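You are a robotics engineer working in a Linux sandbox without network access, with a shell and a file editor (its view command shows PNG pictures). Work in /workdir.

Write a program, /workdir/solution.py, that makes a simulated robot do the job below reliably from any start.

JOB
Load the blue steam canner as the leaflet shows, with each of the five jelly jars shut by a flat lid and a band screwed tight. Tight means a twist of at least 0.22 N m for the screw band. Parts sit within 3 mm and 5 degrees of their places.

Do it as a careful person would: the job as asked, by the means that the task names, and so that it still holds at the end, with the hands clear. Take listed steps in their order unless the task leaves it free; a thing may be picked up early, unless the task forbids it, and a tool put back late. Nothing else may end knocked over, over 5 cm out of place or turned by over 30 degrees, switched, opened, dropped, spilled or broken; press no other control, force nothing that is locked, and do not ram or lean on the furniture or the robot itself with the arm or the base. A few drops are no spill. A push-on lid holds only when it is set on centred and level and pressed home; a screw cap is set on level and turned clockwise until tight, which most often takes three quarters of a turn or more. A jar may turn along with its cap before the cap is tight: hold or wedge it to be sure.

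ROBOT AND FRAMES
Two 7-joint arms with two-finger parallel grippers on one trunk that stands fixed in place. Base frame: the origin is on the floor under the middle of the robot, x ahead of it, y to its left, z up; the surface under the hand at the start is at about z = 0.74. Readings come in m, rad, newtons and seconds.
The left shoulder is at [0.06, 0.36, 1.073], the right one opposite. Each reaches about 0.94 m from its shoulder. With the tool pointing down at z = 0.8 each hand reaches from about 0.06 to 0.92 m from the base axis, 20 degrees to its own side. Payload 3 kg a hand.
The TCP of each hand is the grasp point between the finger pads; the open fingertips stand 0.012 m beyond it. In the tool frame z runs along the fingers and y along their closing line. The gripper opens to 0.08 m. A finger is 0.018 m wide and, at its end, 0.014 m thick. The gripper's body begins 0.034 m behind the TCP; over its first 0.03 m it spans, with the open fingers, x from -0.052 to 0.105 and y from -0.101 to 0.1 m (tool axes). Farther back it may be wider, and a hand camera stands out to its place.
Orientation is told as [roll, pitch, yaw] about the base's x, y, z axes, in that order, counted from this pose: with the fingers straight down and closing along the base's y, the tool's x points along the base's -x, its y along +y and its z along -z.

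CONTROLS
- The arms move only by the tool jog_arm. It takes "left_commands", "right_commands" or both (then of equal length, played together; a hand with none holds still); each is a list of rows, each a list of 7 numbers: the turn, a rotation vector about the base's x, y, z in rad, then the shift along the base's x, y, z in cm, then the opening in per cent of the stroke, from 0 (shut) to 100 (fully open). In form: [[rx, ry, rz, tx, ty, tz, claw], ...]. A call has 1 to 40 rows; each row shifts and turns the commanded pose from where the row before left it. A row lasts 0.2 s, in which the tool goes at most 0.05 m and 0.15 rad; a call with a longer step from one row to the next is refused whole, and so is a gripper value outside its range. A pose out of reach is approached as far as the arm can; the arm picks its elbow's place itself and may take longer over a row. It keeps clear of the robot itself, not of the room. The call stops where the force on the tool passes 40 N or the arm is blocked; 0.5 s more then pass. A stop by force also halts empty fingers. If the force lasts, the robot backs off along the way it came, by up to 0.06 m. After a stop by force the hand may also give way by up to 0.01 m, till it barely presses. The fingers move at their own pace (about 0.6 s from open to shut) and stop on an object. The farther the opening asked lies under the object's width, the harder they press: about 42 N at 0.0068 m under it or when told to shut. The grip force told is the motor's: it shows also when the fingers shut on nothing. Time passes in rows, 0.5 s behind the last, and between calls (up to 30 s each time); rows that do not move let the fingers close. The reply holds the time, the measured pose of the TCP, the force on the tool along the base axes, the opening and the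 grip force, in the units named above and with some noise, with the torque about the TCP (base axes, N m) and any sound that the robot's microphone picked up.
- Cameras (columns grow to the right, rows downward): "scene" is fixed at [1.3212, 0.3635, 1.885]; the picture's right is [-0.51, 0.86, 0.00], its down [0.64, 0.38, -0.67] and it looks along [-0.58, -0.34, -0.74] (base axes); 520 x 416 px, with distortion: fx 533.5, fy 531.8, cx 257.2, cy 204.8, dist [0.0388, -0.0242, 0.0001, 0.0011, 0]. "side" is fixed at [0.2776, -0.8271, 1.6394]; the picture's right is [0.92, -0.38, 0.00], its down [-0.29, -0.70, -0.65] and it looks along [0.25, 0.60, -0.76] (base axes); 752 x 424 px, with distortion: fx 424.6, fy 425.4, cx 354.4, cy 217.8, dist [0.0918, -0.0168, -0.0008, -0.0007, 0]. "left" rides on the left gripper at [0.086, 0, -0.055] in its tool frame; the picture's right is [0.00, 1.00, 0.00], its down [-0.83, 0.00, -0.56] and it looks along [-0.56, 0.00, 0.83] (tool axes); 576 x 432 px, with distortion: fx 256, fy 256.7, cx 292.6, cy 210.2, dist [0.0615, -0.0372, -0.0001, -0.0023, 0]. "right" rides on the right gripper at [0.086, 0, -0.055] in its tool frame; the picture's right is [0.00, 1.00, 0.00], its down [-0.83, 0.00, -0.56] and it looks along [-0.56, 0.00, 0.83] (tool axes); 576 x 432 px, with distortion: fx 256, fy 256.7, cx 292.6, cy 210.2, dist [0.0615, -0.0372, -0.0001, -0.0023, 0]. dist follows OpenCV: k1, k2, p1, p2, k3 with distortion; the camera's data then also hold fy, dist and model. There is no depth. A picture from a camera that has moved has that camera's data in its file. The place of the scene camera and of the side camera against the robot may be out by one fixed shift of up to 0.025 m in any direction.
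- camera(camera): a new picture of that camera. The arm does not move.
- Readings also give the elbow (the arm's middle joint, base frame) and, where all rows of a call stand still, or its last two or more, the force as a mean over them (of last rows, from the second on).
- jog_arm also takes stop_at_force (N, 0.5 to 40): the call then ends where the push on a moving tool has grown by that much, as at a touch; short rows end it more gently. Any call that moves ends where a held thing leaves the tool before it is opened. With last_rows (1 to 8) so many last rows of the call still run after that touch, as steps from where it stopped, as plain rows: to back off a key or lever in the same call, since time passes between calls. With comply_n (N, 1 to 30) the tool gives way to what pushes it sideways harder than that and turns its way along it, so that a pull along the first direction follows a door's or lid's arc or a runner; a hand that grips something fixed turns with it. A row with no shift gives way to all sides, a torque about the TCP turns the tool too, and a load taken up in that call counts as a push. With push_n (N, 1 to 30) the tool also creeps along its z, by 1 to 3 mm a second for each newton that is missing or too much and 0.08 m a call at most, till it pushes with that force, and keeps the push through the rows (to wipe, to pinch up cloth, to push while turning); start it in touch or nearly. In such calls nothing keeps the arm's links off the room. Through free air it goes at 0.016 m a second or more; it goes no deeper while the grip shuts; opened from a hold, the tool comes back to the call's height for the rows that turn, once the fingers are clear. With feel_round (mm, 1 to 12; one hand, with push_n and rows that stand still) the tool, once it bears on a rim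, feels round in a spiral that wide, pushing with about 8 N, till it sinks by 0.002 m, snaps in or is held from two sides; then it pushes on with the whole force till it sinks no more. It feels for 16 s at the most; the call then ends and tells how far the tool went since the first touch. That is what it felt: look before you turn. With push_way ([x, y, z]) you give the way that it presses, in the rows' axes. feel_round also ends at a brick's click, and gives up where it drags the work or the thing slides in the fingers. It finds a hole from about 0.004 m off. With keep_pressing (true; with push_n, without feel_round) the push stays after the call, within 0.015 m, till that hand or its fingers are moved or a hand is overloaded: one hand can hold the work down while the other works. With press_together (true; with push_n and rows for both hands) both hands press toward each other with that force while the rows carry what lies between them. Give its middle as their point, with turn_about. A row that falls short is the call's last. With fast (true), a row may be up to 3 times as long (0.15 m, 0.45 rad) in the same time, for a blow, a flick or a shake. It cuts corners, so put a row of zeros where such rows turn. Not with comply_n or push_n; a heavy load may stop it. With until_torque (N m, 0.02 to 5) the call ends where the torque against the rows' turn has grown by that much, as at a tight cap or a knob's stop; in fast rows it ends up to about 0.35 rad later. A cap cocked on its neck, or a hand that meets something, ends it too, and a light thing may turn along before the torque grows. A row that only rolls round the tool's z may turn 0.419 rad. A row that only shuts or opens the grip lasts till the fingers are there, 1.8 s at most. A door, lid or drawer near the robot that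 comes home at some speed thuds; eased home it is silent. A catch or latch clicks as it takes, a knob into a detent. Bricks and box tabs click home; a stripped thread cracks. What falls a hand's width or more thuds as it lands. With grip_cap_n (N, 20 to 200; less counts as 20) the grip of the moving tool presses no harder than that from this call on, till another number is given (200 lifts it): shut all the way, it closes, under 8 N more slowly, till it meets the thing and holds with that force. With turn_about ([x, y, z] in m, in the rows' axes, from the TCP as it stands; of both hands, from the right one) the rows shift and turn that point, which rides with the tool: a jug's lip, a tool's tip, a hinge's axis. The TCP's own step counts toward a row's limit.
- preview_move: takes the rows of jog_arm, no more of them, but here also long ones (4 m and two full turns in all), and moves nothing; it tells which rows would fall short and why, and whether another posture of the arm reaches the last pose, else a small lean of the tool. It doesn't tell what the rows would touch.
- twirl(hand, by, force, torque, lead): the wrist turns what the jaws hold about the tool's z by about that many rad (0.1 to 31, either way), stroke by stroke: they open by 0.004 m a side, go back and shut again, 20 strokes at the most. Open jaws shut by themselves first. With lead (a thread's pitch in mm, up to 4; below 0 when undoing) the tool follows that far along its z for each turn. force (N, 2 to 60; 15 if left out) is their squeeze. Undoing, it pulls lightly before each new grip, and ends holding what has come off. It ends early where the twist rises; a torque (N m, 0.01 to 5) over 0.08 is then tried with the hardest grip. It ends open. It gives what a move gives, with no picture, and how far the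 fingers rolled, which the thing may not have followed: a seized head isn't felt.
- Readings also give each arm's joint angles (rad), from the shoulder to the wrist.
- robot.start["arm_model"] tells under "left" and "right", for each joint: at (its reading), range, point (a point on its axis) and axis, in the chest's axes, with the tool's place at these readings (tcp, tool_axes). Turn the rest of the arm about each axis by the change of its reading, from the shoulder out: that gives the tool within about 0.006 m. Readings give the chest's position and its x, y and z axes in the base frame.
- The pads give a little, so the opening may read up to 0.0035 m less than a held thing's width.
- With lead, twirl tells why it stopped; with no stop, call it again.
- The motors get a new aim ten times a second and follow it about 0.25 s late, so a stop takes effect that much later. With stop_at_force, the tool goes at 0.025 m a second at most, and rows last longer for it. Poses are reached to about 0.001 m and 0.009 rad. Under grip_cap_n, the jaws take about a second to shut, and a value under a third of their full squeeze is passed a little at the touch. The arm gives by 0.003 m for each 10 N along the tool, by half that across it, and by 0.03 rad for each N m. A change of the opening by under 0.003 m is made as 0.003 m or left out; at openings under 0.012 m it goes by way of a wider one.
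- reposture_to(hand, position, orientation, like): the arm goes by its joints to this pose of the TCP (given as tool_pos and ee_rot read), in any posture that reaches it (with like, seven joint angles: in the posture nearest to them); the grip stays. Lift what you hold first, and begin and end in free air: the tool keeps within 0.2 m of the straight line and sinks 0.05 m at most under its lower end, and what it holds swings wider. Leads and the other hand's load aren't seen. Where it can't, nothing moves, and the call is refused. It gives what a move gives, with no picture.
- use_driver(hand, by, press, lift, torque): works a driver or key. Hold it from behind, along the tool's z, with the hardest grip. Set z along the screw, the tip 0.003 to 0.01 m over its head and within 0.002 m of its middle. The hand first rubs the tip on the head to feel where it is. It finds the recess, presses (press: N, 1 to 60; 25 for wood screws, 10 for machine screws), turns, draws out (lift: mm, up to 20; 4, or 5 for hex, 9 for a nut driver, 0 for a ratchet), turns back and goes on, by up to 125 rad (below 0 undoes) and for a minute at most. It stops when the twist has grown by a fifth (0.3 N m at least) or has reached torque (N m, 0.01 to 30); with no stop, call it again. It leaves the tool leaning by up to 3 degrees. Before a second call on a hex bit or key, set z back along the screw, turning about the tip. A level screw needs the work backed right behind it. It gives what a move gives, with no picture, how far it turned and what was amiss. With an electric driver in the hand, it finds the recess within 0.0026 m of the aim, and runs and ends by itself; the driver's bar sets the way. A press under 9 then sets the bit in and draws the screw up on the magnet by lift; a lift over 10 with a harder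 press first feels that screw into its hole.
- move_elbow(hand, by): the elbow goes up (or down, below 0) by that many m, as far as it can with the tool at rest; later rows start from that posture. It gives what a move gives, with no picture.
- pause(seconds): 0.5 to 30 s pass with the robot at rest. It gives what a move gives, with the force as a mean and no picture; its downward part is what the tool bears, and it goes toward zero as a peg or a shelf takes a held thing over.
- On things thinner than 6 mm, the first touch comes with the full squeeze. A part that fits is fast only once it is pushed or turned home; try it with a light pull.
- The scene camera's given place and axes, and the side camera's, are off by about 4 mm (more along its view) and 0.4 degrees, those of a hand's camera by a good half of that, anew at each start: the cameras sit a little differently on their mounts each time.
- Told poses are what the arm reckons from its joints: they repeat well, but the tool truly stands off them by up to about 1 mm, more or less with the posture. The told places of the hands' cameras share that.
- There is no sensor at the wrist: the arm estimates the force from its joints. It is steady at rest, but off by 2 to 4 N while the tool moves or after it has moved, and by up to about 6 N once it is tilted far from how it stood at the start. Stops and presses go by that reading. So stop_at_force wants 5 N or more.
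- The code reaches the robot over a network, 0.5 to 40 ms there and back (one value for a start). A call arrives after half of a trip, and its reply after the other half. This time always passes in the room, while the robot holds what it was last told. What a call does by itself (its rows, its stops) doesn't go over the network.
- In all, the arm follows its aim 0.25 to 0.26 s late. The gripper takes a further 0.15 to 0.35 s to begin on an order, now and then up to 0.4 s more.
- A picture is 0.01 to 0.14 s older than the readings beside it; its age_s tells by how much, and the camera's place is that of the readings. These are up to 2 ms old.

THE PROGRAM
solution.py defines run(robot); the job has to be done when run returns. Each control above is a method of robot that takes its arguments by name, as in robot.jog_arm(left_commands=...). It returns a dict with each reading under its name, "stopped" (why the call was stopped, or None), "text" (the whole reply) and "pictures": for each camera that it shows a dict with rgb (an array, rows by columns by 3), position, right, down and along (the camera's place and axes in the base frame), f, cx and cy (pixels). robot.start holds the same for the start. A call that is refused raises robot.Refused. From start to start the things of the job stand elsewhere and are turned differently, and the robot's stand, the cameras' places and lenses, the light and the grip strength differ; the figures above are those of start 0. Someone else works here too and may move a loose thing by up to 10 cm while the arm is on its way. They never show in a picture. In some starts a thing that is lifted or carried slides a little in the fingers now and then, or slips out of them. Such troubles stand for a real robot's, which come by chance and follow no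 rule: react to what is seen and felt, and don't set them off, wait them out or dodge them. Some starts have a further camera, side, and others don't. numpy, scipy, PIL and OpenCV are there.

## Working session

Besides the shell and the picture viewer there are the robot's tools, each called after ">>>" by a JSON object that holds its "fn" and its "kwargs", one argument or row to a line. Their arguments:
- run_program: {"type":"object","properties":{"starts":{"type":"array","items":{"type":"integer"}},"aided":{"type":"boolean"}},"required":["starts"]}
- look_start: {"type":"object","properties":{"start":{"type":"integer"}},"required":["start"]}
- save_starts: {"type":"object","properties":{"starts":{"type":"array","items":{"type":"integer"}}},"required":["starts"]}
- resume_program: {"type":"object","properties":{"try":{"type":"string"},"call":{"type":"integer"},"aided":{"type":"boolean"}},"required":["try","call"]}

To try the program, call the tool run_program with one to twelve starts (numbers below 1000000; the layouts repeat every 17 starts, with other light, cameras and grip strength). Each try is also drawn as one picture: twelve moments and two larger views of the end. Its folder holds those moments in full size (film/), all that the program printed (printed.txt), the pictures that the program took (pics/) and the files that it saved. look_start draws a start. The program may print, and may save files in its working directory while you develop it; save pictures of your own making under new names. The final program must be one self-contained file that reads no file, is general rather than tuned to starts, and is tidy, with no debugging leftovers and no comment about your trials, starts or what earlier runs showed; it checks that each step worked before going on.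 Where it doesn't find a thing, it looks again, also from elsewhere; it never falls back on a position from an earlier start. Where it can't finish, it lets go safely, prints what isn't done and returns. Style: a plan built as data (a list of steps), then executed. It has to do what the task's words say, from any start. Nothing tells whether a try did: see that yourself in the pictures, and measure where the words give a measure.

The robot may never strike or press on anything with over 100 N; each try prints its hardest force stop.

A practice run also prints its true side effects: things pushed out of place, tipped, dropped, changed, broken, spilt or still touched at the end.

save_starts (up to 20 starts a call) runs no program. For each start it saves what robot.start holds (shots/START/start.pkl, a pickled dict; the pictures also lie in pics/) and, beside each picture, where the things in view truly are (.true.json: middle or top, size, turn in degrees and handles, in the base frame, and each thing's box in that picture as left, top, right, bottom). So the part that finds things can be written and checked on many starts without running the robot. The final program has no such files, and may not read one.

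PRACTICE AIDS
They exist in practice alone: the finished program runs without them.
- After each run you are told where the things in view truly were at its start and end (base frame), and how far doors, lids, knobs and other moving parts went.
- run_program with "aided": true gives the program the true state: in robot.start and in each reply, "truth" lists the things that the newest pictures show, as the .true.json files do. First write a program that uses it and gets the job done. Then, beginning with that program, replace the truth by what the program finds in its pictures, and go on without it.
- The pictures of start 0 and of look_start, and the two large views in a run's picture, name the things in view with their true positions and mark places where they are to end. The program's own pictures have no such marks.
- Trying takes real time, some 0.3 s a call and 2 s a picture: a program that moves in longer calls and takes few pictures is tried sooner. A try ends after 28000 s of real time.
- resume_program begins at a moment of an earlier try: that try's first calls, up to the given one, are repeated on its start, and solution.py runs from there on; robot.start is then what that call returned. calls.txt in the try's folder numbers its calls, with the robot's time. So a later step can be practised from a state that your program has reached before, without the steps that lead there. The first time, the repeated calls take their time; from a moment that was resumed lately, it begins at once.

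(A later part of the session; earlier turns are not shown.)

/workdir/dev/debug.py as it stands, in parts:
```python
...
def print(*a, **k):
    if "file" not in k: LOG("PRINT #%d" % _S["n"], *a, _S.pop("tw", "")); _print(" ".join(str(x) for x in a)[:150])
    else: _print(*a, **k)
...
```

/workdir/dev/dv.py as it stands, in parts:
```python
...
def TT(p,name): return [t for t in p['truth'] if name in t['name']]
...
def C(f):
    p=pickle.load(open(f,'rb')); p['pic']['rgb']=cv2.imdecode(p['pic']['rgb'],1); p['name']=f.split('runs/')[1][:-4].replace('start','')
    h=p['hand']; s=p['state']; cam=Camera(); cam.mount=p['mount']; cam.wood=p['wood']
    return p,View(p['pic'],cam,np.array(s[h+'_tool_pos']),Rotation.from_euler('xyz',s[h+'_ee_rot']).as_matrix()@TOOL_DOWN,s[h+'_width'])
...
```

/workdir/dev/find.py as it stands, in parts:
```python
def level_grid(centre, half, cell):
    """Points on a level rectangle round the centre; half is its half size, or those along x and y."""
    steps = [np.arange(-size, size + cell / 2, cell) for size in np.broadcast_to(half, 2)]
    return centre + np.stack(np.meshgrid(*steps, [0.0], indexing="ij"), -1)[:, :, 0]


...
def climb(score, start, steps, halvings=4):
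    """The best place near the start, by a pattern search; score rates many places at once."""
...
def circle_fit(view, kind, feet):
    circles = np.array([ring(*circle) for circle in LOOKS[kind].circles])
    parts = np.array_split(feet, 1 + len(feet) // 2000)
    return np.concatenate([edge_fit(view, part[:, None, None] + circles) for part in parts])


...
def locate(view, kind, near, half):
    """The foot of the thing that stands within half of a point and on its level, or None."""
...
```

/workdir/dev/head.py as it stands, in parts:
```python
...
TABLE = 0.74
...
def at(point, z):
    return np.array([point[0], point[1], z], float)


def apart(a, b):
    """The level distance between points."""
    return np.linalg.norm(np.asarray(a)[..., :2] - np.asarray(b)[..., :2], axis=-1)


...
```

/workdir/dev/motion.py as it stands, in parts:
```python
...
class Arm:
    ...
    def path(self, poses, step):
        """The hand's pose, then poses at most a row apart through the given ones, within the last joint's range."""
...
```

>>> {"fn": "run_program", "kwargs": {
  "starts": [204,205,207,208,209,211,212,214,215,216,218,219]
}}

```text
start 204: the program ran to its end; ended at 1347 s after 784 calls; force stops 0; side effects: none; picture: runs/051_start204/film.png
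truly, at the start (base frame, m): canner pan middle [0.608, -0.138, 0.759], turned -89.0 degrees; jar rack middle [0.646, -0.521, 0.771], turned -168.0 degrees; small jelly jar middle [0.412, 0.363, 0.769], turned -88.0 degrees; flat sealing lid middle [0.407, -0.259, 0.76], turned -93.0 degrees; small jelly jar middle [0.399, 0.278, 0.769], turned -5.0 degrees; flat sealing lid middle [0.404, -0.322, 0.76], turned -93.0 degrees; small jelly jar middle [0.462, 0.051, 0.769], turned -67.0 degrees; flat sealing lid middle [0.401, -0.385, 0.76], turned -93.0 degrees; small jelly jar middle [0.422, -0.073, 0.769], turned -3.0 degrees; flat sealing lid middle [0.399, -0.448, 0.76], turned -93.0 degrees; small jelly jar middle [0.538, 0.025, 0.769], turned -93.0 degrees; flat sealing lid middle [0.396, -0.511, 0.76], turned -93.0 degrees; glass canner dome middle [0.65, 0.179, 0.787], turned 5.0 degrees; dial thermometer middle [0.662, -0.328, 0.763], turned 0.0 degrees; screw band middle [0.496, -0.287, 0.746], turned -86.0 degrees; screw band middle [0.502, -0.366, 0.746], turned -88.0 degrees
truly, at the end (base frame, m): canner pan middle [0.609, -0.138, 0.759], turned -89.0 degrees; jar rack middle [0.608, -0.138, 0.775], turned -131.0 degrees; small jelly jar middle [0.622, -0.195, 0.784], turned -176.0 degrees; flat sealing lid middle [0.633, -0.082, 0.813], turned -117.0 degrees; small jelly jar middle [0.556, -0.168, 0.784], turned -179.0 degrees; flat sealing lid middle [0.556, -0.168, 0.813], turned -154.0 degrees; small jelly jar middle [0.564, -0.098, 0.784], turned -102.0 degrees; flat sealing lid middle [0.622, -0.195, 0.813], turned -128.0 degrees; small jelly jar middle [0.668, -0.142, 0.784], turned -97.0 degrees; flat sealing lid middle [0.565, -0.098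, 0.813], turned 160.0 degrees; small jelly jar middle [0.632, -0.082, 0.784], turned -129.0 degrees; flat sealing lid middle [0.668, -0.142, 0.813], turned -126.0 degrees; glass canner dome middle [0.608, -0.138, 0.815], turned -25.0 degrees; dial thermometer middle [0.608, -0.138, 0.849], turned 72.0 degrees; screw band middle [0.632, -0.082, 0.81], turned -73.0 degrees; screw band middle [0.564, -0.098, 0.81], turned -94.0 degrees
The canner is loaded.

start 205: the program ran to its end; ended at 1630 s after 904 calls; force stops 0; side effects: none; picture: runs/051_start205/film.png
truly, at the start (base frame, m): canner pan middle [0.727, -0.069, 0.759], turned -87.0 degrees; jar rack middle [0.831, -0.478, 0.771], turned -169.0 degrees; small jelly jar middle [0.553, 0.4, 0.769], turned -177.0 degrees; flat sealing lid middle [0.519, -0.249, 0.76], turned -95.0 degrees; small jelly jar middle [0.526, 0.303, 0.769], turned -171.0 degrees; flat sealing lid middle [0.513, -0.311, 0.76], turned -95.0 degrees; small jelly jar middle [0.56, 0.209, 0.769], turned -75.0 degrees; flat sealing lid middle [0.507, -0.374, 0.76], turned -95.0 degrees; small jelly jar middle [0.477, 0.066, 0.769], turned 28.0 degrees; flat sealing lid middle [0.502, -0.437, 0.76], turned -95.0 degrees; small jelly jar middle [0.758, 0.121, 0.769], turned 35.0 degrees; flat sealing lid middle [0.496, -0.5, 0.76], turned -95.0 degrees; glass canner dome middle [0.769, 0.334, 0.787], turned 133.0 degrees; dial thermometer middle [0.6, -0.068, 0.763], turned 175.0 degrees; screw band middle [0.563, -0.128, 0.746], turned -83.0 degrees; screw band middle [0.603, -0.291, 0.746], turned -105.0 degrees
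truly, at the end (base frame, m): canner pan middle [0.728, -0.069, 0.759], turned -87.0 degrees; jar rack middle [0.728, -0.069, 0.775], turned -137.0 degrees; small jelly jar middle [0.758, -0.016, 0.784], turned 46.0 degrees; flat sealing lid middle [0.759, -0.016, 0.813], turned 43.0 degrees; small jelly jar middle [0.735, -0.129, 0.784], turned 174.0 degrees; flat sealing lid middle [0.675, -0.095, 0.813], turned -48.0 degrees; small jelly jar middle [0.675, -0.094, 0.784], turned 71.0 degrees; flat sealing lid middle [0.686, -0.024, 0.813], turned 57.0 degrees; small jelly jar middle [0.788, -0.08, 0.784], turned 140.0 degrees; flat sealing lid middle [0.789, -0.08, 0.813], turned 6.0 degrees; small jelly jar middle [0.686, -0.025, 0.784], turned -24.0 degrees; flat sealing lid middle [0.735, -0.128, 0.813], turned -111.0 degrees; glass canner dome middle [0.728, -0.07, 0.815], turned 102.0 degrees; dial thermometer middle [0.728, -0.07, 0.849], turned 35.0 degrees; screw band middle [0.675, -0.094, 0.81], turned 73.0 degrees; screw band middle [0.735, -0.129, 0.81], turned -107.0 degrees
jar 1 into the rack: the jar isn't where it was
The canner is loaded.

start 207: the program ran to its end; ended at 1461 s after 906 calls; force stops 0; side effects: none; picture: runs/051_start207/film.png
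truly, at the start (base frame, m): canner pan middle [0.708, -0.039, 0.759], turned -90.0 degrees; jar rack middle [0.751, -0.399, 0.771], turned -90.0 degrees; small jelly jar middle [0.479, 0.318, 0.769], turned -164.0 degrees; flat sealing lid middle [0.504, -0.137, 0.76], turned -87.0 degrees; small jelly jar middle [0.563, 0.278, 0.769], turned -95.0 degrees; flat sealing lid middle [0.508, -0.2, 0.76], turned -87.0 degrees; small jelly jar middle [0.493, 0.193, 0.769], turned -100.0 degrees; flat sealing lid middle [0.512, -0.263, 0.76], turned -87.0 degrees; small jelly jar middle [0.498, 0.08, 0.769], turned 77.0 degrees; flat sealing lid middle [0.515, -0.326, 0.76], turned -87.0 degrees; small jelly jar middle [0.72, 0.141, 0.769], turned 20.0 degrees; flat sealing lid middle [0.519, -0.389, 0.76], turned -87.0 degrees; glass canner dome middle [0.759, 0.347, 0.787], turned -118.0 degrees; dial thermometer middle [0.835, -0.239, 0.752], turned 141.0 degrees; screw band middle [0.595, -0.18, 0.746], turned -90.0 degrees; screw band middle [0.595, -0.26, 0.746], turned -90.0 degrees
truly, at the end (base frame, m): canner pan middle [0.708, -0.039, 0.759], turned -90.0 degrees; jar rack middle [0.708, -0.039, 0.775], turned -60.0 degrees; small jelly jar middle [0.768, -0.046, 0.784], turned -167.0 degrees; flat sealing lid middle [0.768, -0.046, 0.813], turned 147.0 degrees; small jelly jar middle [0.72, -0.097, 0.784], turned -172.0 degrees; flat sealing lid middle [0.72, -0.097, 0.813], turned -123.0 degrees; small jelly jar middle [0.732, 0.015, 0.784], turned -121.0 degrees; flat sealing lid middle [0.663, 0.001, 0.813], turned 155.0 degrees; small jelly jar middle [0.656, -0.07, 0.784], turned 64.0 degrees; flat sealing lid middle [0.656, -0.069, 0.813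], turned 137.0 degrees; small jelly jar middle [0.663, 0.001, 0.784], turned -38.0 degrees; flat sealing lid middle [0.733, 0.015, 0.813], turned -133.0 degrees; glass canner dome middle [0.708, -0.041, 0.815], turned -148.0 degrees; dial thermometer middle [0.708, -0.041, 0.849], turned -83.0 degrees; screw band middle [0.732, 0.015, 0.81], turned -90.0 degrees; screw band middle [0.72, -0.097, 0.81], turned -94.0 degrees
The canner is loaded.

start 208: the program ran to its end; ended at 1429 s after 847 calls; force stops 0; side effects: none; picture: runs/051_start208/film.png
truly, at the start (base frame, m): canner pan middle [0.66, 0.01, 0.759], turned -90.0 degrees; jar rack middle [0.691, -0.326, 0.771], turned -88.0 degrees; small jelly jar middle [0.483, 0.482, 0.769], turned -124.0 degrees; flat sealing lid middle [0.446, -0.147, 0.76], turned -90.0 degrees; small jelly jar middle [0.536, 0.378, 0.769], turned -13.0 degrees; flat sealing lid middle [0.446, -0.21, 0.76], turned -90.0 degrees; small jelly jar middle [0.474, 0.263, 0.769], turned 25.0 degrees; flat sealing lid middle [0.445, -0.273, 0.76], turned -90.0 degrees; small jelly jar middle [0.483, 0.101, 0.769], turned -67.0 degrees; flat sealing lid middle [0.445, -0.336, 0.76], turned -90.0 degrees; small jelly jar middle [0.613, 0.192, 0.769], turned 129.0 degrees; flat sealing lid middle [0.444, -0.399, 0.76], turned -90.0 degrees; glass canner dome middle [0.735, 0.387, 0.787], turned -65.0 degrees; dial thermometer middle [0.454, 0.021, 0.752], turned 163.0 degrees; screw band middle [0.48, -0.066, 0.746], turned -96.0 degrees; screw band middle [0.526, -0.212, 0.746], turned -93.0 degrees
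truly, at the end (base frame, m): canner pan middle [0.661, 0.006, 0.759], turned -91.0 degrees; jar rack middle [0.661, 0.006, 0.775], turned -57.0 degrees; small jelly jar middle [0.677, -0.053, 0.784], turned 137.0 degrees; flat sealing lid middle [0.722, 0.004, 0.813], turned 164.0 degrees; small jelly jar middle [0.722, 0.004, 0.784], turned -45.0 degrees; flat sealing lid middle [0.615, 0.045, 0.813], turned 158.0 degrees; small jelly jar middle [0.611, -0.026, 0.784], turned -15.0 degrees; flat sealing lid middle [0.611, -0.027, 0.813], turned -144.0 degrees; small jelly jar middle [0.683, 0.062, 0.784], turned -103.0 degrees; flat sealing lid middle [0.677, -0.053, 0.813], turned 156.0 degrees; small jelly jar middle [0.615, 0.044, 0.784], turned 76.0 degrees; flat sealing lid middle [0.684, 0.063, 0.813], turned -127.0 degrees; glass canner dome middle [0.66, 0.005, 0.815], turned -94.0 degrees; dial thermometer middle [0.659, 0.005, 0.849], turned 68.0 degrees; screw band middle [0.611, -0.026, 0.81], turned -156.0 degrees; screw band middle [0.615, 0.044, 0.81], turned -75.0 degrees
The canner is loaded.

start 209: the program ran to its end; ended at 1718 s after 998 calls; force stops 0; side effects: none; picture: runs/051_start209/film.png
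truly, at the start (base frame, m): canner pan middle [0.76, -0.04, 0.759], turned -90.0 degrees; jar rack middle [0.781, -0.363, 0.771], turned -91.0 degrees; small jelly jar middle [0.603, 0.401, 0.769], turned 143.0 degrees; flat sealing lid middle [0.561, -0.147, 0.76], turned -89.0 degrees; small jelly jar middle [0.587, 0.291, 0.769], turned 118.0 degrees; flat sealing lid middle [0.562, -0.21, 0.76], turned -89.0 degrees; small jelly jar middle [0.644, 0.142, 0.769], turned -40.0 degrees; flat sealing lid middle [0.563, -0.273, 0.76], turned -89.0 degrees; small jelly jar middle [0.594, 0.023, 0.769], turned 96.0 degrees; flat sealing lid middle [0.565, -0.336, 0.76], turned -89.0 degrees; small jelly jar middle [0.784, 0.157, 0.769], turned 162.0 degrees; flat sealing lid middle [0.566, -0.399, 0.76], turned -89.0 degrees; glass canner dome middle [0.826, 0.329, 0.787], turned 82.0 degrees; dial thermometer middle [0.898, -0.253, 0.763], turned 107.0 degrees; screw band middle [0.648, -0.189, 0.746], turned -83.0 degrees; screw band middle [0.645, -0.26, 0.746], turned -90.0 degrees
truly, at the end (base frame, m): canner pan middle [0.76, -0.04, 0.759], turned -90.0 degrees; jar rack middle [0.76, -0.04, 0.775], turned -162.0 degrees; small jelly jar middle [0.7, -0.041, 0.784], turned 35.0 degrees; flat sealing lid middle [0.741, 0.019, 0.813], turned -99.0 degrees; small jelly jar middle [0.742, -0.096, 0.784], turned -170.0 degrees; flat sealing lid middle [0.699, -0.041, 0.813], turned 30.0 degrees; small jelly jar middle [0.809, -0.075, 0.784], turned -172.0 degrees; flat sealing lid middle [0.809, -0.004, 0.813], turned 57.0 degrees; small jelly jar middle [0.808, -0.004, 0.784], turned 50.0 degrees; flat sealing lid middle [0.809, -0.075, 0.813], turned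 -68.0 degrees; small jelly jar middle [0.741, 0.018, 0.784], turned -56.0 degrees; flat sealing lid middle [0.742, -0.096, 0.813], turned -3.0 degrees; glass canner dome middle [0.762, -0.039, 0.815], turned 100.0 degrees; dial thermometer middle [0.762, -0.039, 0.849], turned 97.0 degrees; screw band middle [0.742, -0.096, 0.81], turned -135.0 degrees; screw band middle [0.809, -0.075, 0.81], turned -2.0 degrees
The canner is loaded.

start 211: the program ran to its end; ended at 1860 s after 1050 calls; force stops 0; side effects: none; picture: runs/051_start211/film.png
truly, at the start (base frame, m): canner pan middle [0.658, 0.021, 0.759], turned -93.0 degrees; jar rack middle [0.709, -0.357, 0.771], turned -82.0 degrees; small jelly jar middle [0.486, 0.48, 0.769], turned 40.0 degrees; flat sealing lid middle [0.471, -0.117, 0.76], turned -93.0 degrees; small jelly jar middle [0.508, 0.388, 0.769], turned -94.0 degrees; flat sealing lid middle [0.468, -0.18, 0.76], turned -93.0 degrees; small jelly jar middle [0.485, 0.269, 0.769], turned -158.0 degrees; flat sealing lid middle [0.465, -0.243, 0.76], turned -93.0 degrees; small jelly jar middle [0.472, 0.077, 0.769], turned -87.0 degrees; flat sealing lid middle [0.462, -0.306, 0.76], turned -93.0 degrees; small jelly jar middle [0.597, 0.192, 0.769], turned -2.0 degrees; flat sealing lid middle [0.459, -0.369, 0.76], turned -93.0 degrees; glass canner dome middle [0.837, 0.324, 0.787], turned 173.0 degrees; dial thermometer middle [0.779, -0.263, 0.763], turned 82.0 degrees; screw band middle [0.545, -0.13, 0.746], turned -90.0 degrees; screw band middle [0.545, -0.21, 0.746], turned -90.0 degrees
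truly, at the end (base frame, m): canner pan middle [0.658, 0.022, 0.759], turned -93.0 degrees; jar rack middle [0.657, 0.022, 0.775], turned -51.0 degrees; small jelly jar middle [0.678, -0.033, 0.784], turned -68.0 degrees; flat sealing lid middle [0.672, 0.081, 0.813], turned -110.0 degrees; small jelly jar middle [0.717, 0.026, 0.784], turned 103.0 degrees; flat sealing lid middle [0.609, -0.015, 0.813], turned 131.0 degrees; small jelly jar middle [0.607, 0.055, 0.784], turned -114.0 degrees; flat sealing lid middle [0.608, 0.054, 0.813], turned -93.0 degrees; small jelly jar middle [0.672, 0.081, 0.784], turned 166.0 degrees; flat sealing lid middle [0.677, -0.033, 0.813], turned -130.0 degrees; small jelly jar middle [0.609, -0.015, 0.784], turned -39.0 degrees; flat sealing lid middle [0.717, 0.025, 0.813], turned 30.0 degrees; glass canner dome middle [0.658, 0.021, 0.815], turned 114.0 degrees; dial thermometer middle [0.658, 0.02, 0.849], turned -151.0 degrees; screw band middle [0.609, -0.015, 0.81], turned -81.0 degrees; screw band middle [0.607, 0.055, 0.81], turned 20.0 degrees
jar 3 into the rack: the jar slipped out
band 3 tight: the right arm was stopped in row 5 (right hand): the held thing left the tool; the commanded pose is now the measured one
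dome on the pan: the left arm doesn't reach there
dome on the pan: the left arm was stopped in row 3 (left hand): the held thing left the tool; the commanded pose is now the measured one
The canner is loaded.

start 212: the program ran to its end; ended at 1988 s after 1270 calls; force stops 0; side effects: none; picture: runs/051_start212/film.png
truly, at the start (base frame, m): canner pan middle [0.71, -0.09, 0.759], turned -90.0 degrees; jar rack middle [0.758, -0.427, 0.771], turned -90.0 degrees; small jelly jar middle [0.551, 0.333, 0.769], turned 127.0 degrees; flat sealing lid middle [0.515, -0.246, 0.76], turned -91.0 degrees; small jelly jar middle [0.528, 0.247, 0.769], turned -71.0 degrees; flat sealing lid middle [0.514, -0.309, 0.76], turned -91.0 degrees; small jelly jar middle [0.554, 0.158, 0.769], turned 36.0 degrees; flat sealing lid middle [0.512, -0.372, 0.76], turned -91.0 degrees; small jelly jar middle [0.501, -0.027, 0.769], turned -81.0 degrees; flat sealing lid middle [0.51, -0.435, 0.76], turned -91.0 degrees; small jelly jar middle [0.721, 0.074, 0.769], turned 145.0 degrees; flat sealing lid middle [0.509, -0.498, 0.76], turned -91.0 degrees; glass canner dome middle [0.806, 0.285, 0.787], turned 150.0 degrees; dial thermometer middle [0.848, -0.282, 0.763], turned 148.0 degrees; screw band middle [0.595, -0.23, 0.746], turned -90.0 degrees; screw band middle [0.592, -0.306, 0.746], turned -87.0 degrees
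truly, at the end (base frame, m): canner pan middle [0.71, -0.09, 0.759], turned -90.0 degrees; jar rack middle [0.712, -0.089, 0.775], turned -38.0 degrees; small jelly jar middle [0.745, -0.139, 0.784], turned 88.0 degrees; flat sealing lid middle [0.714, -0.028, 0.813], turned -108.0 degrees; small jelly jar middle [0.713, -0.028, 0.784], turned -66.0 degrees; flat sealing lid middle [0.674, -0.137, 0.813], turned -56.0 degrees; small jelly jar middle [0.674, -0.137, 0.784], turned 85.0 degrees; flat sealing lid middle [0.657, -0.069, 0.813], turned 111.0 degrees; small jelly jar middle [0.656, -0.069, 0.784], turned -121.0 degrees; flat sealing lid middle [0.746, -0.139, 0.813], turned 141.0 degrees; small jelly jar middle [0.769, -0.074, 0.784], turned -2.0 degrees; flat sealing lid middle [0.769, -0.073, 0.813], turned -138.0 degrees; glass canner dome middle [0.711, -0.092, 0.815], turned 138.0 degrees; dial thermometer middle [0.711, -0.092, 0.849], turned 52.0 degrees; screw band middle [0.745, -0.139, 0.81], turned -100.0 degrees; screw band middle [0.656, -0.069, 0.81], turned 176.0 degrees
jar 4 into the rack: the left arm was stopped in row 4 (left hand): the held thing left the tool; the commanded pose is now the measured one
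jar 4 into the rack: the jar isn't where it was
The canner is loaded.

start 214: the program ran to its end; ended at 1600 s after 986 calls; force stops 0; side effects: none; picture: runs/051_start214/film.png
truly, at the start (base frame, m): canner pan middle [0.613, -0.033, 0.759], turned -88.0 degrees; jar rack middle [0.72, -0.455, 0.771], turned -76.0 degrees; small jelly jar middle [0.461, 0.397, 0.769], turned -19.0 degrees; flat sealing lid middle [0.408, -0.162, 0.76], turned -93.0 degrees; small jelly jar middle [0.457, 0.314, 0.769], turned 116.0 degrees; flat sealing lid middle [0.405, -0.225, 0.76], turned -93.0 degrees; small jelly jar middle [0.468, 0.217, 0.769], turned -97.0 degrees; flat sealing lid middle [0.401, -0.288, 0.76], turned -93.0 degrees; small jelly jar middle [0.44, 0.023, 0.769], turned 175.0 degrees; flat sealing lid middle [0.398, -0.351, 0.76], turned -93.0 degrees; small jelly jar middle [0.631, 0.136, 0.769], turned -73.0 degrees; flat sealing lid middle [0.394, -0.413, 0.76], turned -93.0 degrees; glass canner dome middle [0.648, 0.322, 0.787], turned -106.0 degrees; dial thermometer middle [0.727, -0.341, 0.763], turned 88.0 degrees; screw band middle [0.497, -0.192, 0.746], turned -91.0 degrees; screw band middle [0.495, -0.26, 0.746], turned -90.0 degrees
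truly, at the end (base frame, m): canner pan middle [0.613, -0.033, 0.759], turned -88.0 degrees; jar rack middle [0.613, -0.032, 0.775], turned -35.0 degrees; small jelly jar middle [0.578, -0.082, 0.784], turned -175.0 degrees; flat sealing lid middle [0.669, -0.012, 0.813], turned 98.0 degrees; small jelly jar middle [0.555, -0.014, 0.784], turned -72.0 degrees; flat sealing lid middle [0.649, -0.079, 0.813], turned -130.0 degrees; small jelly jar middle [0.669, -0.012, 0.784], turned 120.0 degrees; flat sealing lid middle [0.579, -0.081, 0.813], turned -106.0 degrees; small jelly jar middle [0.649, -0.08, 0.784], turned 120.0 degrees; flat sealing lid middle [0.555, -0.014, 0.813], turned 37.0 degrees; small jelly jar middle [0.611, 0.029, 0.784], turned -119.0 degrees; flat sealing lid middle [0.611, 0.03, 0.813], turned -119.0 degrees; glass canner dome middle [0.612, -0.032, 0.815], turned -136.0 degrees; dial thermometer middle [0.612, -0.032, 0.849], turned -112.0 degrees; screw band middle [0.578, -0.082, 0.81], turned -139.0 degrees; screw band middle [0.649, -0.08, 0.81], turned -113.0 degrees
dome on the pan: the pan isn't where it was
The canner is loaded.

start 215: the program ran to its end; ended at 1746 s after 1021 calls; force stops 0; side effects: none; picture: runs/051_start215/film.png
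truly, at the start (base frame, m): canner pan middle [0.68, 0.057, 0.759], turned -87.0 degrees; jar rack middle [0.715, -0.284, 0.771], turned -86.0 degrees; small jelly jar middle [0.477, 0.345, 0.769], turned 76.0 degrees; flat sealing lid middle [0.473, -0.094, 0.76], turned -90.0 degrees; small jelly jar middle [0.578, 0.404, 0.769], turned -101.0 degrees; flat sealing lid middle [0.473, -0.157, 0.76], turned -90.0 degrees; small jelly jar middle [0.571, 0.332, 0.769], turned 1.0 degrees; flat sealing lid middle [0.473, -0.22, 0.76], turned -90.0 degrees; small jelly jar middle [0.491, 0.144, 0.769], turned -133.0 degrees; flat sealing lid middle [0.473, -0.283, 0.76], turned -90.0 degrees; small jelly jar middle [0.682, 0.244, 0.769], turned 86.0 degrees; flat sealing lid middle [0.473, -0.346, 0.76], turned -90.0 degrees; glass canner dome middle [0.788, 0.462, 0.787], turned 74.0 degrees; dial thermometer middle [0.754, -0.044, 0.763], turned -47.0 degrees; screw band middle [0.507, 0.053, 0.746], turned 176.0 degrees; screw band middle [0.548, -0.167, 0.746], turned -95.0 degrees
truly, at the end (base frame, m): canner pan middle [0.68, 0.057, 0.759], turned -87.0 degrees; jar rack middle [0.681, 0.057, 0.775], turned -106.0 degrees; small jelly jar middle [0.737, 0.078, 0.784], turned -62.0 degrees; flat sealing lid middle [0.679, 0.118, 0.813], turned 52.0 degrees; small jelly jar middle [0.678, 0.118, 0.784], turned -5.0 degrees; flat sealing lid middle [0.719, 0.01, 0.813], turned 47.0 degrees; small jelly jar middle [0.718, 0.01, 0.784], turned -177.0 degrees; flat sealing lid middle [0.737, 0.078, 0.813], turned -143.0 degrees; small jelly jar middle [0.647, 0.008, 0.784], turned 99.0 degrees; flat sealing lid middle [0.623, 0.073, 0.813], turned 103.0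 degrees; small jelly jar middle [0.623, 0.074, 0.784], turned 10.0 degrees; flat sealing lid middle [0.646, 0.008, 0.813], turned 170.0 degrees; glass canner dome middle [0.68, 0.056, 0.815], turned 38.0 degrees; dial thermometer middle [0.681, 0.056, 0.849], turned 97.0 degrees; screw band middle [0.678, 0.118, 0.81], turned -16.0 degrees; screw band middle [0.718, 0.01, 0.81], turned -162.0 degrees
jar 1 into the rack: the jar slipped out
jar 1 into the rack: the jar slipped out
The canner is loaded.

start 216: the program ran to its end; ended at 1516 s after 906 calls; force stops 0; side effects: none; picture: runs/051_start216/film.png
truly, at the start (base frame, m): canner pan middle [0.76, -0.14, 0.759], turned -90.0 degrees; jar rack middle [0.871, -0.56, 0.771], turned 162.0 degrees; small jelly jar middle [0.557, 0.311, 0.769], turned 179.0 degrees; flat sealing lid middle [0.543, -0.207, 0.76], turned -89.0 degrees; small jelly jar middle [0.573, 0.181, 0.769], turned -62.0 degrees; flat sealing lid middle [0.544, -0.27, 0.76], turned -89.0 degrees; small jelly jar middle [0.685, 0.014, 0.769], turned -88.0 degrees; flat sealing lid middle [0.546, -0.333, 0.76], turned -89.0 degrees; small jelly jar middle [0.564, -0.054, 0.769], turned -78.0 degrees; flat sealing lid middle [0.547, -0.396, 0.76], turned -89.0 degrees; small jelly jar middle [0.814, 0.014, 0.769], turned -176.0 degrees; flat sealing lid middle [0.548, -0.459, 0.76], turned -89.0 degrees; glass canner dome middle [0.814, 0.219, 0.787], turned -162.0 degrees; dial thermometer middle [0.743, -0.394, 0.763], turned 43.0 degrees; screw band middle [0.631, -0.289, 0.746], turned -95.0 degrees; screw band middle [0.645, -0.36, 0.746], turned -90.0 degrees
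truly, at the end (base frame, m): canner pan middle [0.76, -0.14, 0.759], turned -90.0 degrees; jar rack middle [0.76, -0.141, 0.775], turned 2.0 degrees; small jelly jar middle [0.819, -0.157, 0.784], turned 17.0 degrees; flat sealing lid middle [0.795, -0.092, 0.813], turned -141.0 degrees; small jelly jar middle [0.703, -0.161, 0.784], turned -107.0 degrees; flat sealing lid middle [0.722, -0.093, 0.813], turned -132.0 degrees; small jelly jar middle [0.794, -0.092, 0.784], turned 160.0 degrees; flat sealing lid middle [0.702, -0.161, 0.813], turned 122.0 degrees; small jelly jar middle [0.763, -0.201, 0.784], turned 52.0 degrees; flat sealing lid middle [0.763, -0.201, 0.813], turned 147.0 degrees; small jelly jar middle [0.722, -0.093, 0.784], turned 106.0 degrees; flat sealing lid middle [0.818, -0.158, 0.813], turned -138.0 degrees; glass canner dome middle [0.761, -0.141, 0.815], turned -143.0 degrees; dial thermometer middle [0.762, -0.142, 0.849], turned 143.0 degrees; screw band middle [0.794, -0.092, 0.81], turned -88.0 degrees; screw band middle [0.763, -0.201, 0.81], turned -76.0 degrees
The canner is loaded.

start 218: the program ran to its end; ended at 1775 s after 1046 calls; force stops 0; side effects: none; picture: runs/051_start218/film.png
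truly, at the start (base frame, m): canner pan middle [0.752, -0.041, 0.759], turned -94.0 degrees; jar rack middle [0.768, -0.485, 0.771], turned 62.0 degrees; small jelly jar middle [0.522, 0.449, 0.769], turned -102.0 degrees; flat sealing lid middle [0.508, -0.198, 0.76], turned -92.0 degrees; small jelly jar middle [0.645, 0.244, 0.769], turned -165.0 degrees; flat sealing lid middle [0.506, -0.261, 0.76], turned -92.0 degrees; small jelly jar middle [0.521, 0.215, 0.769], turned 76.0 degrees; flat sealing lid middle [0.503, -0.324, 0.76], turned -92.0 degrees; small jelly jar middle [0.54, 0.017, 0.769], turned 178.0 degrees; flat sealing lid middle [0.501, -0.387, 0.76], turned -92.0 degrees; small jelly jar middle [0.595, 0.13, 0.769], turned -104.0 degrees; flat sealing lid middle [0.499, -0.45, 0.76], turned -92.0 degrees; glass canner dome middle [0.907, 0.315, 0.787], turned -28.0 degrees; dial thermometer middle [0.891, -0.309, 0.763], turned 133.0 degrees; screw band middle [0.526, -0.113, 0.746], turned -65.0 degrees; screw band middle [0.592, -0.221, 0.746], turned 100.0 degrees
truly, at the end (base frame, m): canner pan middle [0.752, -0.041, 0.759], turned -94.0 degrees; jar rack middle [0.752, -0.041, 0.775], turned 42.0 degrees; small jelly jar middle [0.692, -0.028, 0.784], turned 123.0 degrees; flat sealing lid middle [0.791, -0.087, 0.813], turned 56.0 degrees; small jelly jar middle [0.807, -0.017, 0.784], turned 89.0 degrees; flat sealing lid middle [0.808, -0.017, 0.813], turned -11.0 degrees; small jelly jar middle [0.721, -0.093, 0.784], turned -175.0 degrees; flat sealing lid middle [0.721, -0.092, 0.813], turned 73.0 degrees; small jelly jar middle [0.791, -0.086, 0.784], turned -53.0 degrees; flat sealing lid middle [0.693, -0.028, 0.813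], turned 128.0 degrees; small jelly jar middle [0.745, 0.019, 0.784], turned -167.0 degrees; flat sealing lid middle [0.745, 0.019, 0.813], turned 62.0 degrees; glass canner dome middle [0.751, -0.041, 0.815], turned -100.0 degrees; dial thermometer middle [0.752, -0.041, 0.849], turned 68.0 degrees; screw band middle [0.721, -0.093, 0.81], turned -178.0 degrees; screw band middle [0.791, -0.086, 0.81], turned 80.0 degrees
jar 3 into the rack: the jar isn't where it was
dome on the pan: the pan isn't where it was
The canner is loaded.

start 219: the program ran to its end; ended at 1753 s after 1079 calls; force stops 0; side effects: none; picture: runs/051_start219/film.png
truly, at the start (base frame, m): canner pan middle [0.694, 0.02, 0.759], turned -90.0 degrees; jar rack middle [0.767, -0.353, 0.771], turned -94.0 degrees; small jelly jar middle [0.634, 0.388, 0.769], turned -103.0 degrees; flat sealing lid middle [0.521, -0.145, 0.76], turned -91.0 degrees; small jelly jar middle [0.533, 0.44, 0.769], turned -13.0 degrees; flat sealing lid middle [0.52, -0.208, 0.76], turned -91.0 degrees; small jelly jar middle [0.613, 0.298, 0.769], turned -24.0 degrees; flat sealing lid middle [0.518, -0.271, 0.76], turned -91.0 degrees; small jelly jar middle [0.51, 0.168, 0.769], turned -70.0 degrees; flat sealing lid middle [0.517, -0.334, 0.76], turned -91.0 degrees; small jelly jar middle [0.597, 0.207, 0.769], turned -158.0 degrees; flat sealing lid middle [0.515, -0.397, 0.76], turned -91.0 degrees; glass canner dome middle [0.872, 0.387, 0.787], turned -70.0 degrees; dial thermometer middle [0.56, -0.044, 0.763], turned 154.0 degrees; screw band middle [0.595, -0.13, 0.746], turned -90.0 degrees; screw band middle [0.595, -0.21, 0.746], turned -90.0 degrees
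truly, at the end (base frame, m): canner pan middle [0.695, 0.02, 0.759], turned -90.0 degrees; jar rack middle [0.695, 0.02, 0.775], turned -116.0 degrees; small jelly jar middle [0.653, -0.022, 0.784], turned 106.0 degrees; flat sealing lid middle [0.653, -0.022, 0.813], turned 176.0 degrees; small jelly jar middle [0.723, -0.032, 0.784], turned 107.0 degrees; flat sealing lid middle [0.723, -0.033, 0.813], turned 89.0 degrees; small jelly jar middle [0.702, 0.08, 0.784], turned -84.0 degrees; flat sealing lid middle [0.755, 0.032, 0.813], turned -4.0 degrees; small jelly jar middle [0.64, 0.047, 0.784], turned -149.0 degrees; flat sealing lid middle [0.639, 0.047, 0.813], turned 164.0 degrees; small jelly jar middle [0.754, 0.032, 0.784], turned 126.0 degrees; flat sealing lid middle [0.702, 0.08, 0.813], turned -119.0 degrees; glass canner dome middle [0.695, 0.022, 0.815], turned -136.0 degrees; dial thermometer middle [0.695, 0.022, 0.849], turned 162.0 degrees; screw band middle [0.702, 0.08, 0.81], turned -50.0 degrees; screw band middle [0.653, -0.022, 0.81], turned -163.0 degrees
band 5 on its jar: the hand met something on its way to the band
band 5 on its jar: the hand met something on its way to the band
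The canner is loaded.
```

```bash
cd /workdir; dev/sm 051; n=$(grep "STEP.*dome on" runs/051_start211/log.txt | grep -o '#[0-9]*' | tr -d '#'); dev/lg 051_start211 $n $((n+110)) 210 | grep -v -e "locate pan" | head -32; for s in 214 218; do n=$(grep "STEP.*dome on" runs/051_start$s/log.txt | grep -o '#[0-9]*' | tr -d '#'); dev/lg 051_start$s $n $((n+40)) 130 | grep -e pan | head -9; done
```

```text
051_start204 twists 0.63/4 0.68/5 0.62/4 0.53/3 0.47/3 sounds 0 reach 0 none 0
051_start205 twists 0.63/3 0.69/3 0.70/3 0.51/2 0.65/3 sounds 0 reach 0 none 5
051_start207 twists 0.53/9 0.50/10 0.59/7 0.51/2 0.45/22 sounds 0 reach 0 none 0
051_start208 twists 0.55/5 0.55/8 0.55/6 0.59/7 0.62/3 sounds 0 reach 0 none 1
051_start209 twists 0.45/4 0.52/4 0.40/16 0.56/5 0.60/4 sounds 0 reach 0 none 0
051_start211 twists 0.56/5 0.69/3 0.38/5 0.51/2 0.55/2 sounds 0 reach 0 none 3
051_start212 twists 0.71/3 0.48/8 0.49/4 0.72/62 0.44/11 sounds 0 reach 0 none 7
051_start214 twists 0.52/2 0.55/15 0.52/6 0.57/4 0.64/26 sounds 0 reach 0 none 1
051_start215 twists 0.60/3 0.60/3 0.50/4 0.58/15 0.65/3 sounds 0 reach 0 none 6
051_start216 twists 0.47/5 0.51/7 0.59/6 0.54/5 0.57/5 sounds 0 reach 0 none 0
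051_start218 twists 0.52/6 0.52/2 0.69/14 0.54/17 0.59/3 sounds 0 reach 0 none 5
051_start219 twists 0.54/14 0.48/4 0.48/4 0.58/11 0.85/10 sounds 0 reach 0 none 5
1476.9 #838 locate knob [0.6556 0.0218] moved [-1.3 0.4] fit 0.34 
1476.9 #838 sight_round [right knob [0.657 0.0214 0.744 ] 0.0070] -> [0.6558 0.0214 0.744 ] 
1476.9 STEP #838 dome on the pan
1483.1 #840 right reposture [ 0.42 -0.42 1.05] [-0.1 -0.6 -0.1 2.7 -0.1 1. -0.1] 
1497.0 #846 sight_round [left pan [0.657 0.0214 0.74 ]] -> [0.6581 0.0207 0.74 ] 
1497.0 #846 choose [left [[0.835 0.3234 0.827 ]] [0.657 0.0214 0.855 ] 0.0560 0.5500] -> [0 A(-0.21,0.21) A(-1.26,0.21)] 
1505.1 #848 locate dome [0.8378 0.3235] moved [2.8 0.1] fit 0.51 
1506.3 #850 locate dome [0.838 0.3235] moved [ 0.2 -0.1] fit 0.46 
1513.1 #855 grasp [left dome [0.838 0.3235 0.827 ] 0.0355] -> at [0.8383 0.3229 0.8275] w 0.0360 
1518.7 #858 slide dome 3.0 
1522.6 #861 left {f6} [0.657 0.0211 0.8719] yaw -1.26 F [-0.9 -2.2 -4.6] T [-0.11 -0.4 -0.32] w 0.0355 touch5
1523.9 #863 slide dome 3.2 
1529.3 #867 left {f6} [0.6579 0.0187 0.8719] yaw -1.25 F [-0.5 -0.6 -3.3] T [-0.04 -0.02 -0.21] w 0.0355 touch6
1530.6 #869 slide dome 2.8 
1535.8 #873 left {f6} [0.6561 0.0227 0.8734] yaw -1.25 F [ 0.6 -3.1 -4.7] T [-0.07 -0.05 -0.12] w 0.0355 touch5
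1537.1 #875 slide dome 0.0 
1542.1 #879 left {f6} [0.6591 0.0215 0.8718] yaw -1.25 F [-1.3 -3.4 -4.7] T [ 0.1 -0.14 -0.22] w 0.0355 touch5
1543.5 #881 slide dome 2.8 
1548.5 #885 left {f6} [0.6552 0.0206 0.8735] yaw -1.25 F [ 1.4 -1.1 -5. ] T [ 0.15 -0.21 -0.43] w 0.0355 touch5
1549.8 #887 slide dome 0.0 
1554.7 #891 left {f6} [0.6581 0.0182 0.8719] yaw -1.26 F [ 0.4 2.1 -3. ] T [-0.02 -0.14 -0.48] w 0.0355 touch4
1556.0 #893 slide dome 2.8 
1559.6 PRINT #896 dome on the pan: the left arm doesn't reach there 
1570.8 #900 left {f7} [0.8376 0.3256 0.8435] yaw -0.20 F [ 0.2 -1.7 -3.3] T [ 0.05 -0.1 -0.26] w 0.0355 touch22
1616.0 #923 sight_round [left pan [0.657 0.0214 0.74 ]] -> [0.6577 0.022 0.74 ] 
1616.0 #923 choose [left [[0.835 0.3254 0.827 ]] [0.657 0.0214 0.855 ] 0.0560 0.5500] -> [0 A(-0.31,0.28) A(-1.26,0.28)] 
1623.5 #925 locate dome [0.8368 0.3257] moved [1.8 0.3] fit 0.54 
1624.7 #927 locate dome [0.8371 0.3257] moved [0.3 0. ] fit 0.49 
1631.5 #932 grasp [left dome [0.8371 0.3257 0.827 ] 0.0355] -> at [0.8361 0.3252 0.8258] w 0.0352 
1633.7 #934 left {} [0.8368 0.3258 0.9332] yaw -0.32 F [ 1.5 -2.6 -1.4] T [ 0.1 0.11 -0.24] w 0.0253 stopped in row 3 (left hand): the held thing left the tool; the commanded pose is now the measured one
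1633.7 PRINT #934 dome on the pan: the left arm was stopped in row 3 (left hand): the held thing left the tool; the commanded pose is now the measured one 
1644.1 #940 left reposture [0.42 0.42 1.05] [-0.1 -0.6 -0.1 2.7 -0.1 1. -0.1] 
1348.0 STEP #863 dome on the pan
1358.5 #867 locate pan [ 0.6115 -0.0278] moved [-0.5 5.3] fit 0.24 
1363.5 #869 locate pan [ 0.614 -0.0316] moved [2.1 1.4] fit 0.24 
1368.6 #871 locate pan [ 0.613 -0.0328] moved [1. 0.2] fit 0.27 
1368.6 PRINT #871 dome on the pan: the pan isn't where it was 
1410.4 #892 locate pan [ 0.6116 -0.0279] moved [-0.4 5.1] fit 0.23 
1415.5 #894 locate pan [ 0.6147 -0.0321] moved [2.8 0.9] fit 0.26 
1420.5 #896 locate pan [ 0.613 -0.0326] moved [1. 0.4] fit 0.26 
1420.5 #896 sight_round [left pan [ 0.612 -0.033 0.74 ]] -> [ 0.6131 -0.0309 0.74 ] 
1510.3 STEP #923 dome on the pan
1519.4 #926 locate pan [ 0.7516 -0.0366] moved [0.3 4.7] fit 0.23 
1525.2 #928 locate pan [ 0.7516 -0.0447] moved [ 0.4 -3.4] fit 0.23 
1530.8 #930 locate pan [ 0.752 -0.0407] moved [0.8 0.6] fit 0.28 
1530.8 PRINT #930 dome on the pan: the pan isn't where it was 
1572.8 #951 locate pan [ 0.7524 -0.0422] moved [ 1.1 -0.9] fit 0.25 
1578.5 #953 locate pan [ 0.753 -0.0412] moved [1.7 0.1] fit 0.24 
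1584.1 #955 locate pan [ 0.752 -0.0407] moved [0.7 0.6] fit 0.28 
1584.1 #955 sight_round [left pan [ 0.7513 -0.0413 0.74 ]] -> [ 0.7524 -0.0414 0.74 ] 
```

View /workdir/runs/051_start211/film.png

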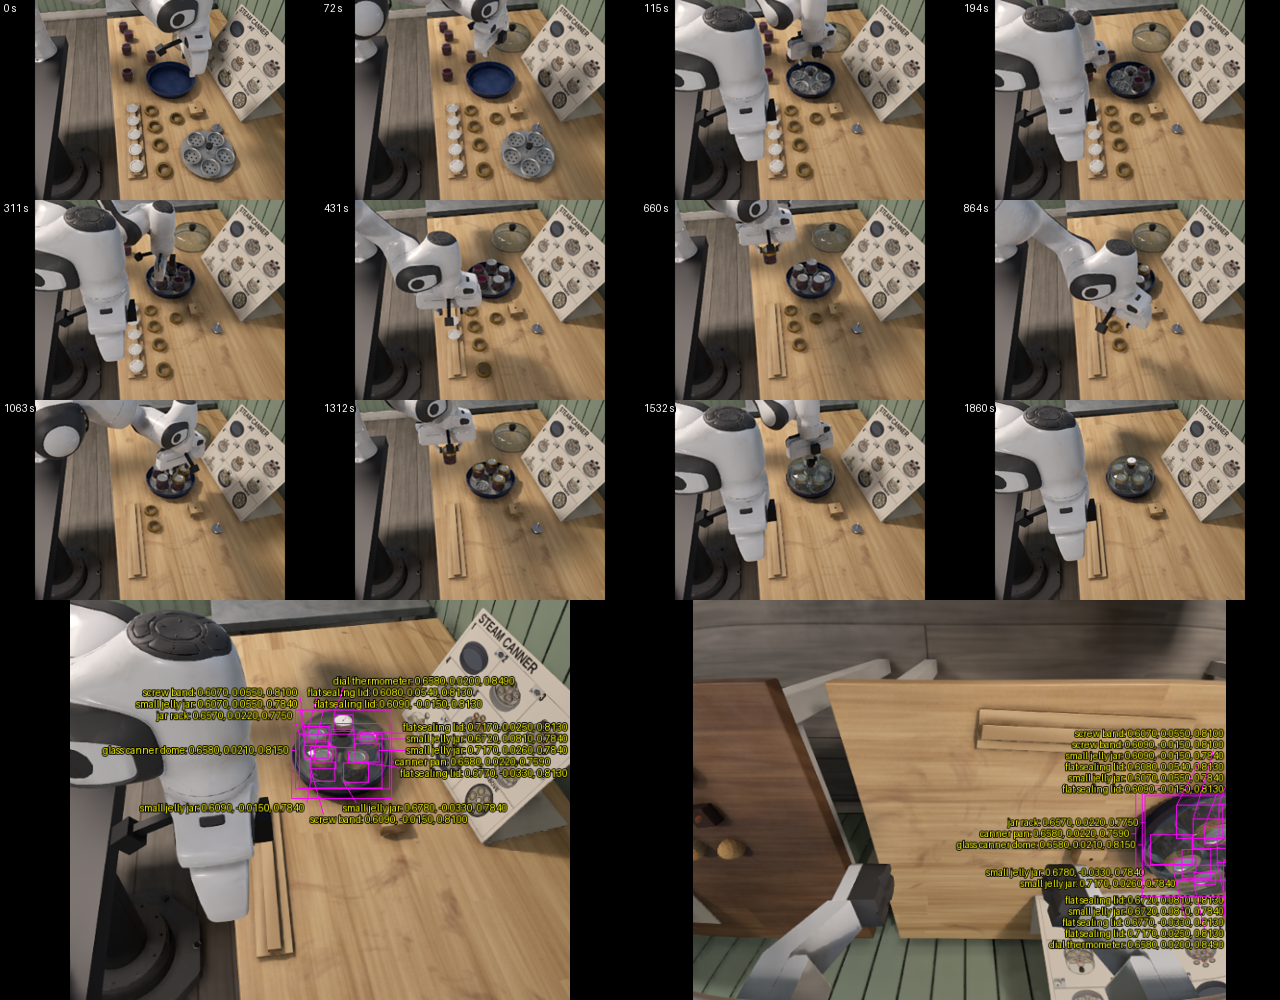

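```bash
cd /workdir; cat > dev/t40.py <<'EOF'
import sys,re,time; sys.path.insert(0,'/workdir/dev')
from dv import *
for d in sorted(glob.glob('/workdir/runs/045_*')+glob.glob('/workdir/runs/038_*')):
    out=[]
    for tag in ('rack-int','dome-on'):
        PV=[C(f) for f in sorted(glob.glob(d+f'/c*_{tag}_sight_round.pkl'))[:3]]
        if len(PV)<3: continue
        c=at(TT(PV[0][0],'pan')[0]['centre'],TABLE); vs=[v for p,v in PV]
        F=[locate(v,'pan',c+[.002,-.001,0],.015) for v in vs]; F=np.array([f for f in F if f is not None])
        g=level_grid(c+[.002,-.001,0],.015,.001).reshape(-1,3); sc=lambda s:np.mean([circle_fit(v,'pan',s) for v in vs],0)
        fit,j=climb(sc,g[sc(g).argmax()],[.0005,.0005,0])
        out.append('n%d ptp %.1f mean %.1f joint %.1f (%.2f)'%(len(F),1e3*np.ptp(F,0).max(),1e3*apart(F.mean(0),c),1e3*apart(j,c),fit))
    print(d[-3:],' | '.join(out))
EOF
python3 dev/t40.py; n=$(grep "STEP.*band 5 on" runs/051_start219/log.txt | grep -o '#[0-9]*' | tr -d '#'); dev/lg 051_start219 $n $((n+85)) 150 | head -24; grep -e "sight_round.*pan" -e "locate dome" runs/051_start208/log.txt | cut -c1-110
```

```text
t55 n3 ptp 1.2 mean 0.5 joint 0.4 (0.45) | n3 ptp 3.8 mean 1.7 joint 0.6 (0.23)
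t68 n3 ptp 0.9 mean 0.8 joint 1.0 (0.46) | n3 ptp 1.4 mean 0.3 joint 0.4 (0.23)
t71 n3 ptp 0.9 mean 0.2 joint 0.3 (0.45) | n3 ptp 1.3 mean 0.2 joint 0.4 (0.25)
t73 n3 ptp 0.8 mean 0.2 joint 0.2 (0.45)
t74 n3 ptp 1.1 mean 1.6 joint 1.7 (0.37)
t75 n3 ptp 0.4 mean 0.7 joint 0.6 (0.46) | n3 ptp 1.2 mean 1.9 joint 1.5 (0.26)
t76 n3 ptp 0.3 mean 0.5 joint 0.4 (0.48) | n3 ptp 0.7 mean 0.7 joint 0.6 (0.26)
t78 n3 ptp 0.7 mean 0.2 joint 0.3 (0.45) | n3 ptp 1.5 mean 0.6 joint 0.7 (0.26)
t79 n3 ptp 0.6 mean 1.0 joint 1.1 (0.43) | n3 ptp 0.4 mean 1.0 joint 1.0 (0.23)
t82 n3 ptp 0.9 mean 0.7 joint 0.8 (0.42) | n3 ptp 4.4 mean 0.2 joint 1.2 (0.25)
t83 n3 ptp 0.6 mean 0.6 joint 0.7 (0.46) | n3 ptp 0.4 mean 0.3 joint 0.3 (0.27)
t84 n3 ptp 0.8 mean 1.7 joint 1.8 (0.45) | n3 ptp 1.1 mean 1.2 joint 1.2 (0.24)
101 n3 ptp 0.6 mean 0.7 joint 0.6 (0.43) | n3 ptp 4.1 mean 2.4 joint 0.9 (0.22)
108 n3 ptp 1.2 mean 0.1 joint 0.3 (0.46) | n3 ptp 0.9 mean 1.0 joint 1.0 (0.23)
t74 n3 ptp 0.6 mean 1.5 joint 1.5 (0.38)
t86 n3 ptp 1.0 mean 1.5 joint 1.5 (0.46) | n3 ptp 3.7 mean 1.2 joint 0.7 (0.23)
t87 n3 ptp 1.2 mean 0.5 joint 0.5 (0.45) | n3 ptp 1.6 mean 0.7 joint 0.5 (0.24)
t90 n3 ptp 0.4 mean 0.5 joint 0.5 (0.46) | n3 ptp 0.8 mean 0.6 joint 0.5 (0.26)
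t91 n3 ptp 0.8 mean 0.7 joint 0.8 (0.46) | n3 ptp 0.7 mean 0.7 joint 0.6 (0.27)
t92 n3 ptp 0.3 mean 1.0 joint 1.0 (0.42) | n3 ptp 1.3 mean 0.3 joint 0.7 (0.25)
t94 n3 ptp 0.3 mean 1.2 joint 1.3 (0.48) | n3 ptp 3.5 mean 1.9 joint 1.0 (0.25)
t96 n3 ptp 1.0 mean 1.0 joint 1.1 (0.39) | n3 ptp 3.6 mean 0.6 joint 1.0 (0.22)
t97 n3 ptp 1.1 mean 0.8 joint 1.1 (0.41)
t98 n3 ptp 1.1 mean 0.9 joint 0.9 (0.43) | n3 ptp 1.0 mean 0.5 joint 0.5 (0.23)
1141.8 #735 locate shut jar [0.6368 0.0108] moved [-0.6 2.6] fit 0.60 
1141.8 STEP #735 band 5 on its jar
1144.6 #737 locate knob [0.6954 0.0231] moved [0.9 2. ] fit 0.37 
1146.0 #739 locate knob [0.6949 0.0231] moved [-0.5 0. ] fit 0.28 
1152.0 #744 grasp [right knob [0.6949 0.0231 0.802 ] 0.0215] -> at [0.6946 0.0223 0.8018] w 0.0214 
1161.6 #749 follow_rack 2 of 32 yaw 10 []
1161.6 #749 turn_rack [0.5585] -> 
1161.6 #749 serve [right lid 0.7850] -> 3 
1161.6 #749 choose [right [[ 0.594 -0.134 0.755]] [0.7021 0.0808 0.8226] 0.0620 0.0000] -> [0 A(-0.31,-0.00) A(0.00,-0.00)] 
1166.2 #751 locate band [ 0.5944 -0.1294] moved [0.4 4.6] fit 0.39 
1167.8 #753 locate band [ 0.5943 -0.1292] moved [-0.1 0.2] fit 0.69 
1172.2 #757 right {f7} [ 0.5944 -0.129 0.7734] yaw -0.31 F [-1.8 -1. 2.2] T [ 0.15 -0.46 0.11] w 0.0616 touch2
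1172.2 PRINT #757 band 5 on its jar: the hand met something on its way to the band 
1202.8 #775 serve [right lid 0.7850] -> 3 
1213.4 #778 locate band NONE near [0.7021 0.0808 0.8076] 
1218.6 #780 locate band NONE near [0.7021 0.0808 0.8076] 
1218.6 #780 choose [right [[ 0.5964 -0.1309 0.755 ]] [0.7021 0.0808 0.8226] 0.0620 0.0000] -> [0 A(1.05,-0.00) A(0.00,-0.00)] 
1222.0 #782 locate band [ 0.5949 -0.1301] moved [-1.6 0.9] fit 0.44 
1223.6 #784 locate band [ 0.5949 -0.1296] moved [-0. 0.5] fit 0.61 
1228.5 #788 right {f7} [ 0.5946 -0.1298 0.7603] yaw 1.04 F [-0.1 -0.2 2.6] T [0. 0.01 0.26] w 0.0616 touch4
1228.5 PRINT #788 band 5 on its jar: the hand met something on its way to the band 
1237.8 #793 right reposture [ 0.42 -0.42 1.05] [-0.1 -0.6 -0.1 2.7 -0.1 1. -0.1] 
1261.1 #807 serve [right lid 0.7850] -> 3 
1271.6 #810 locate band NONE near [0.7021 0.0808 0.8076] 
  70.9 #28 sight_round [right pan [0.658 0.008 0.74 ]] -> [0.6596 0.0096 0.74  ] 
1248.8 #767 sight_round [left pan [0.6596 0.0096 0.74  ]] -> [0.6599 0.0099 0.74  ] 
1255.5 #769 locate dome [0.7348 0.3875] moved [2.7 1.5] fit 0.50 
1256.8 #771 locate dome [0.7348 0.3876] moved [0.  0.1] fit 0.49 
1279.8 #787 locate dome [0.6595 0.0095] moved [-0.1 -0.1] fit 0.43 
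1392.8 #834 locate dome [0.6594 0.0089] moved [-0.1 -0.6] fit 0.44 
```

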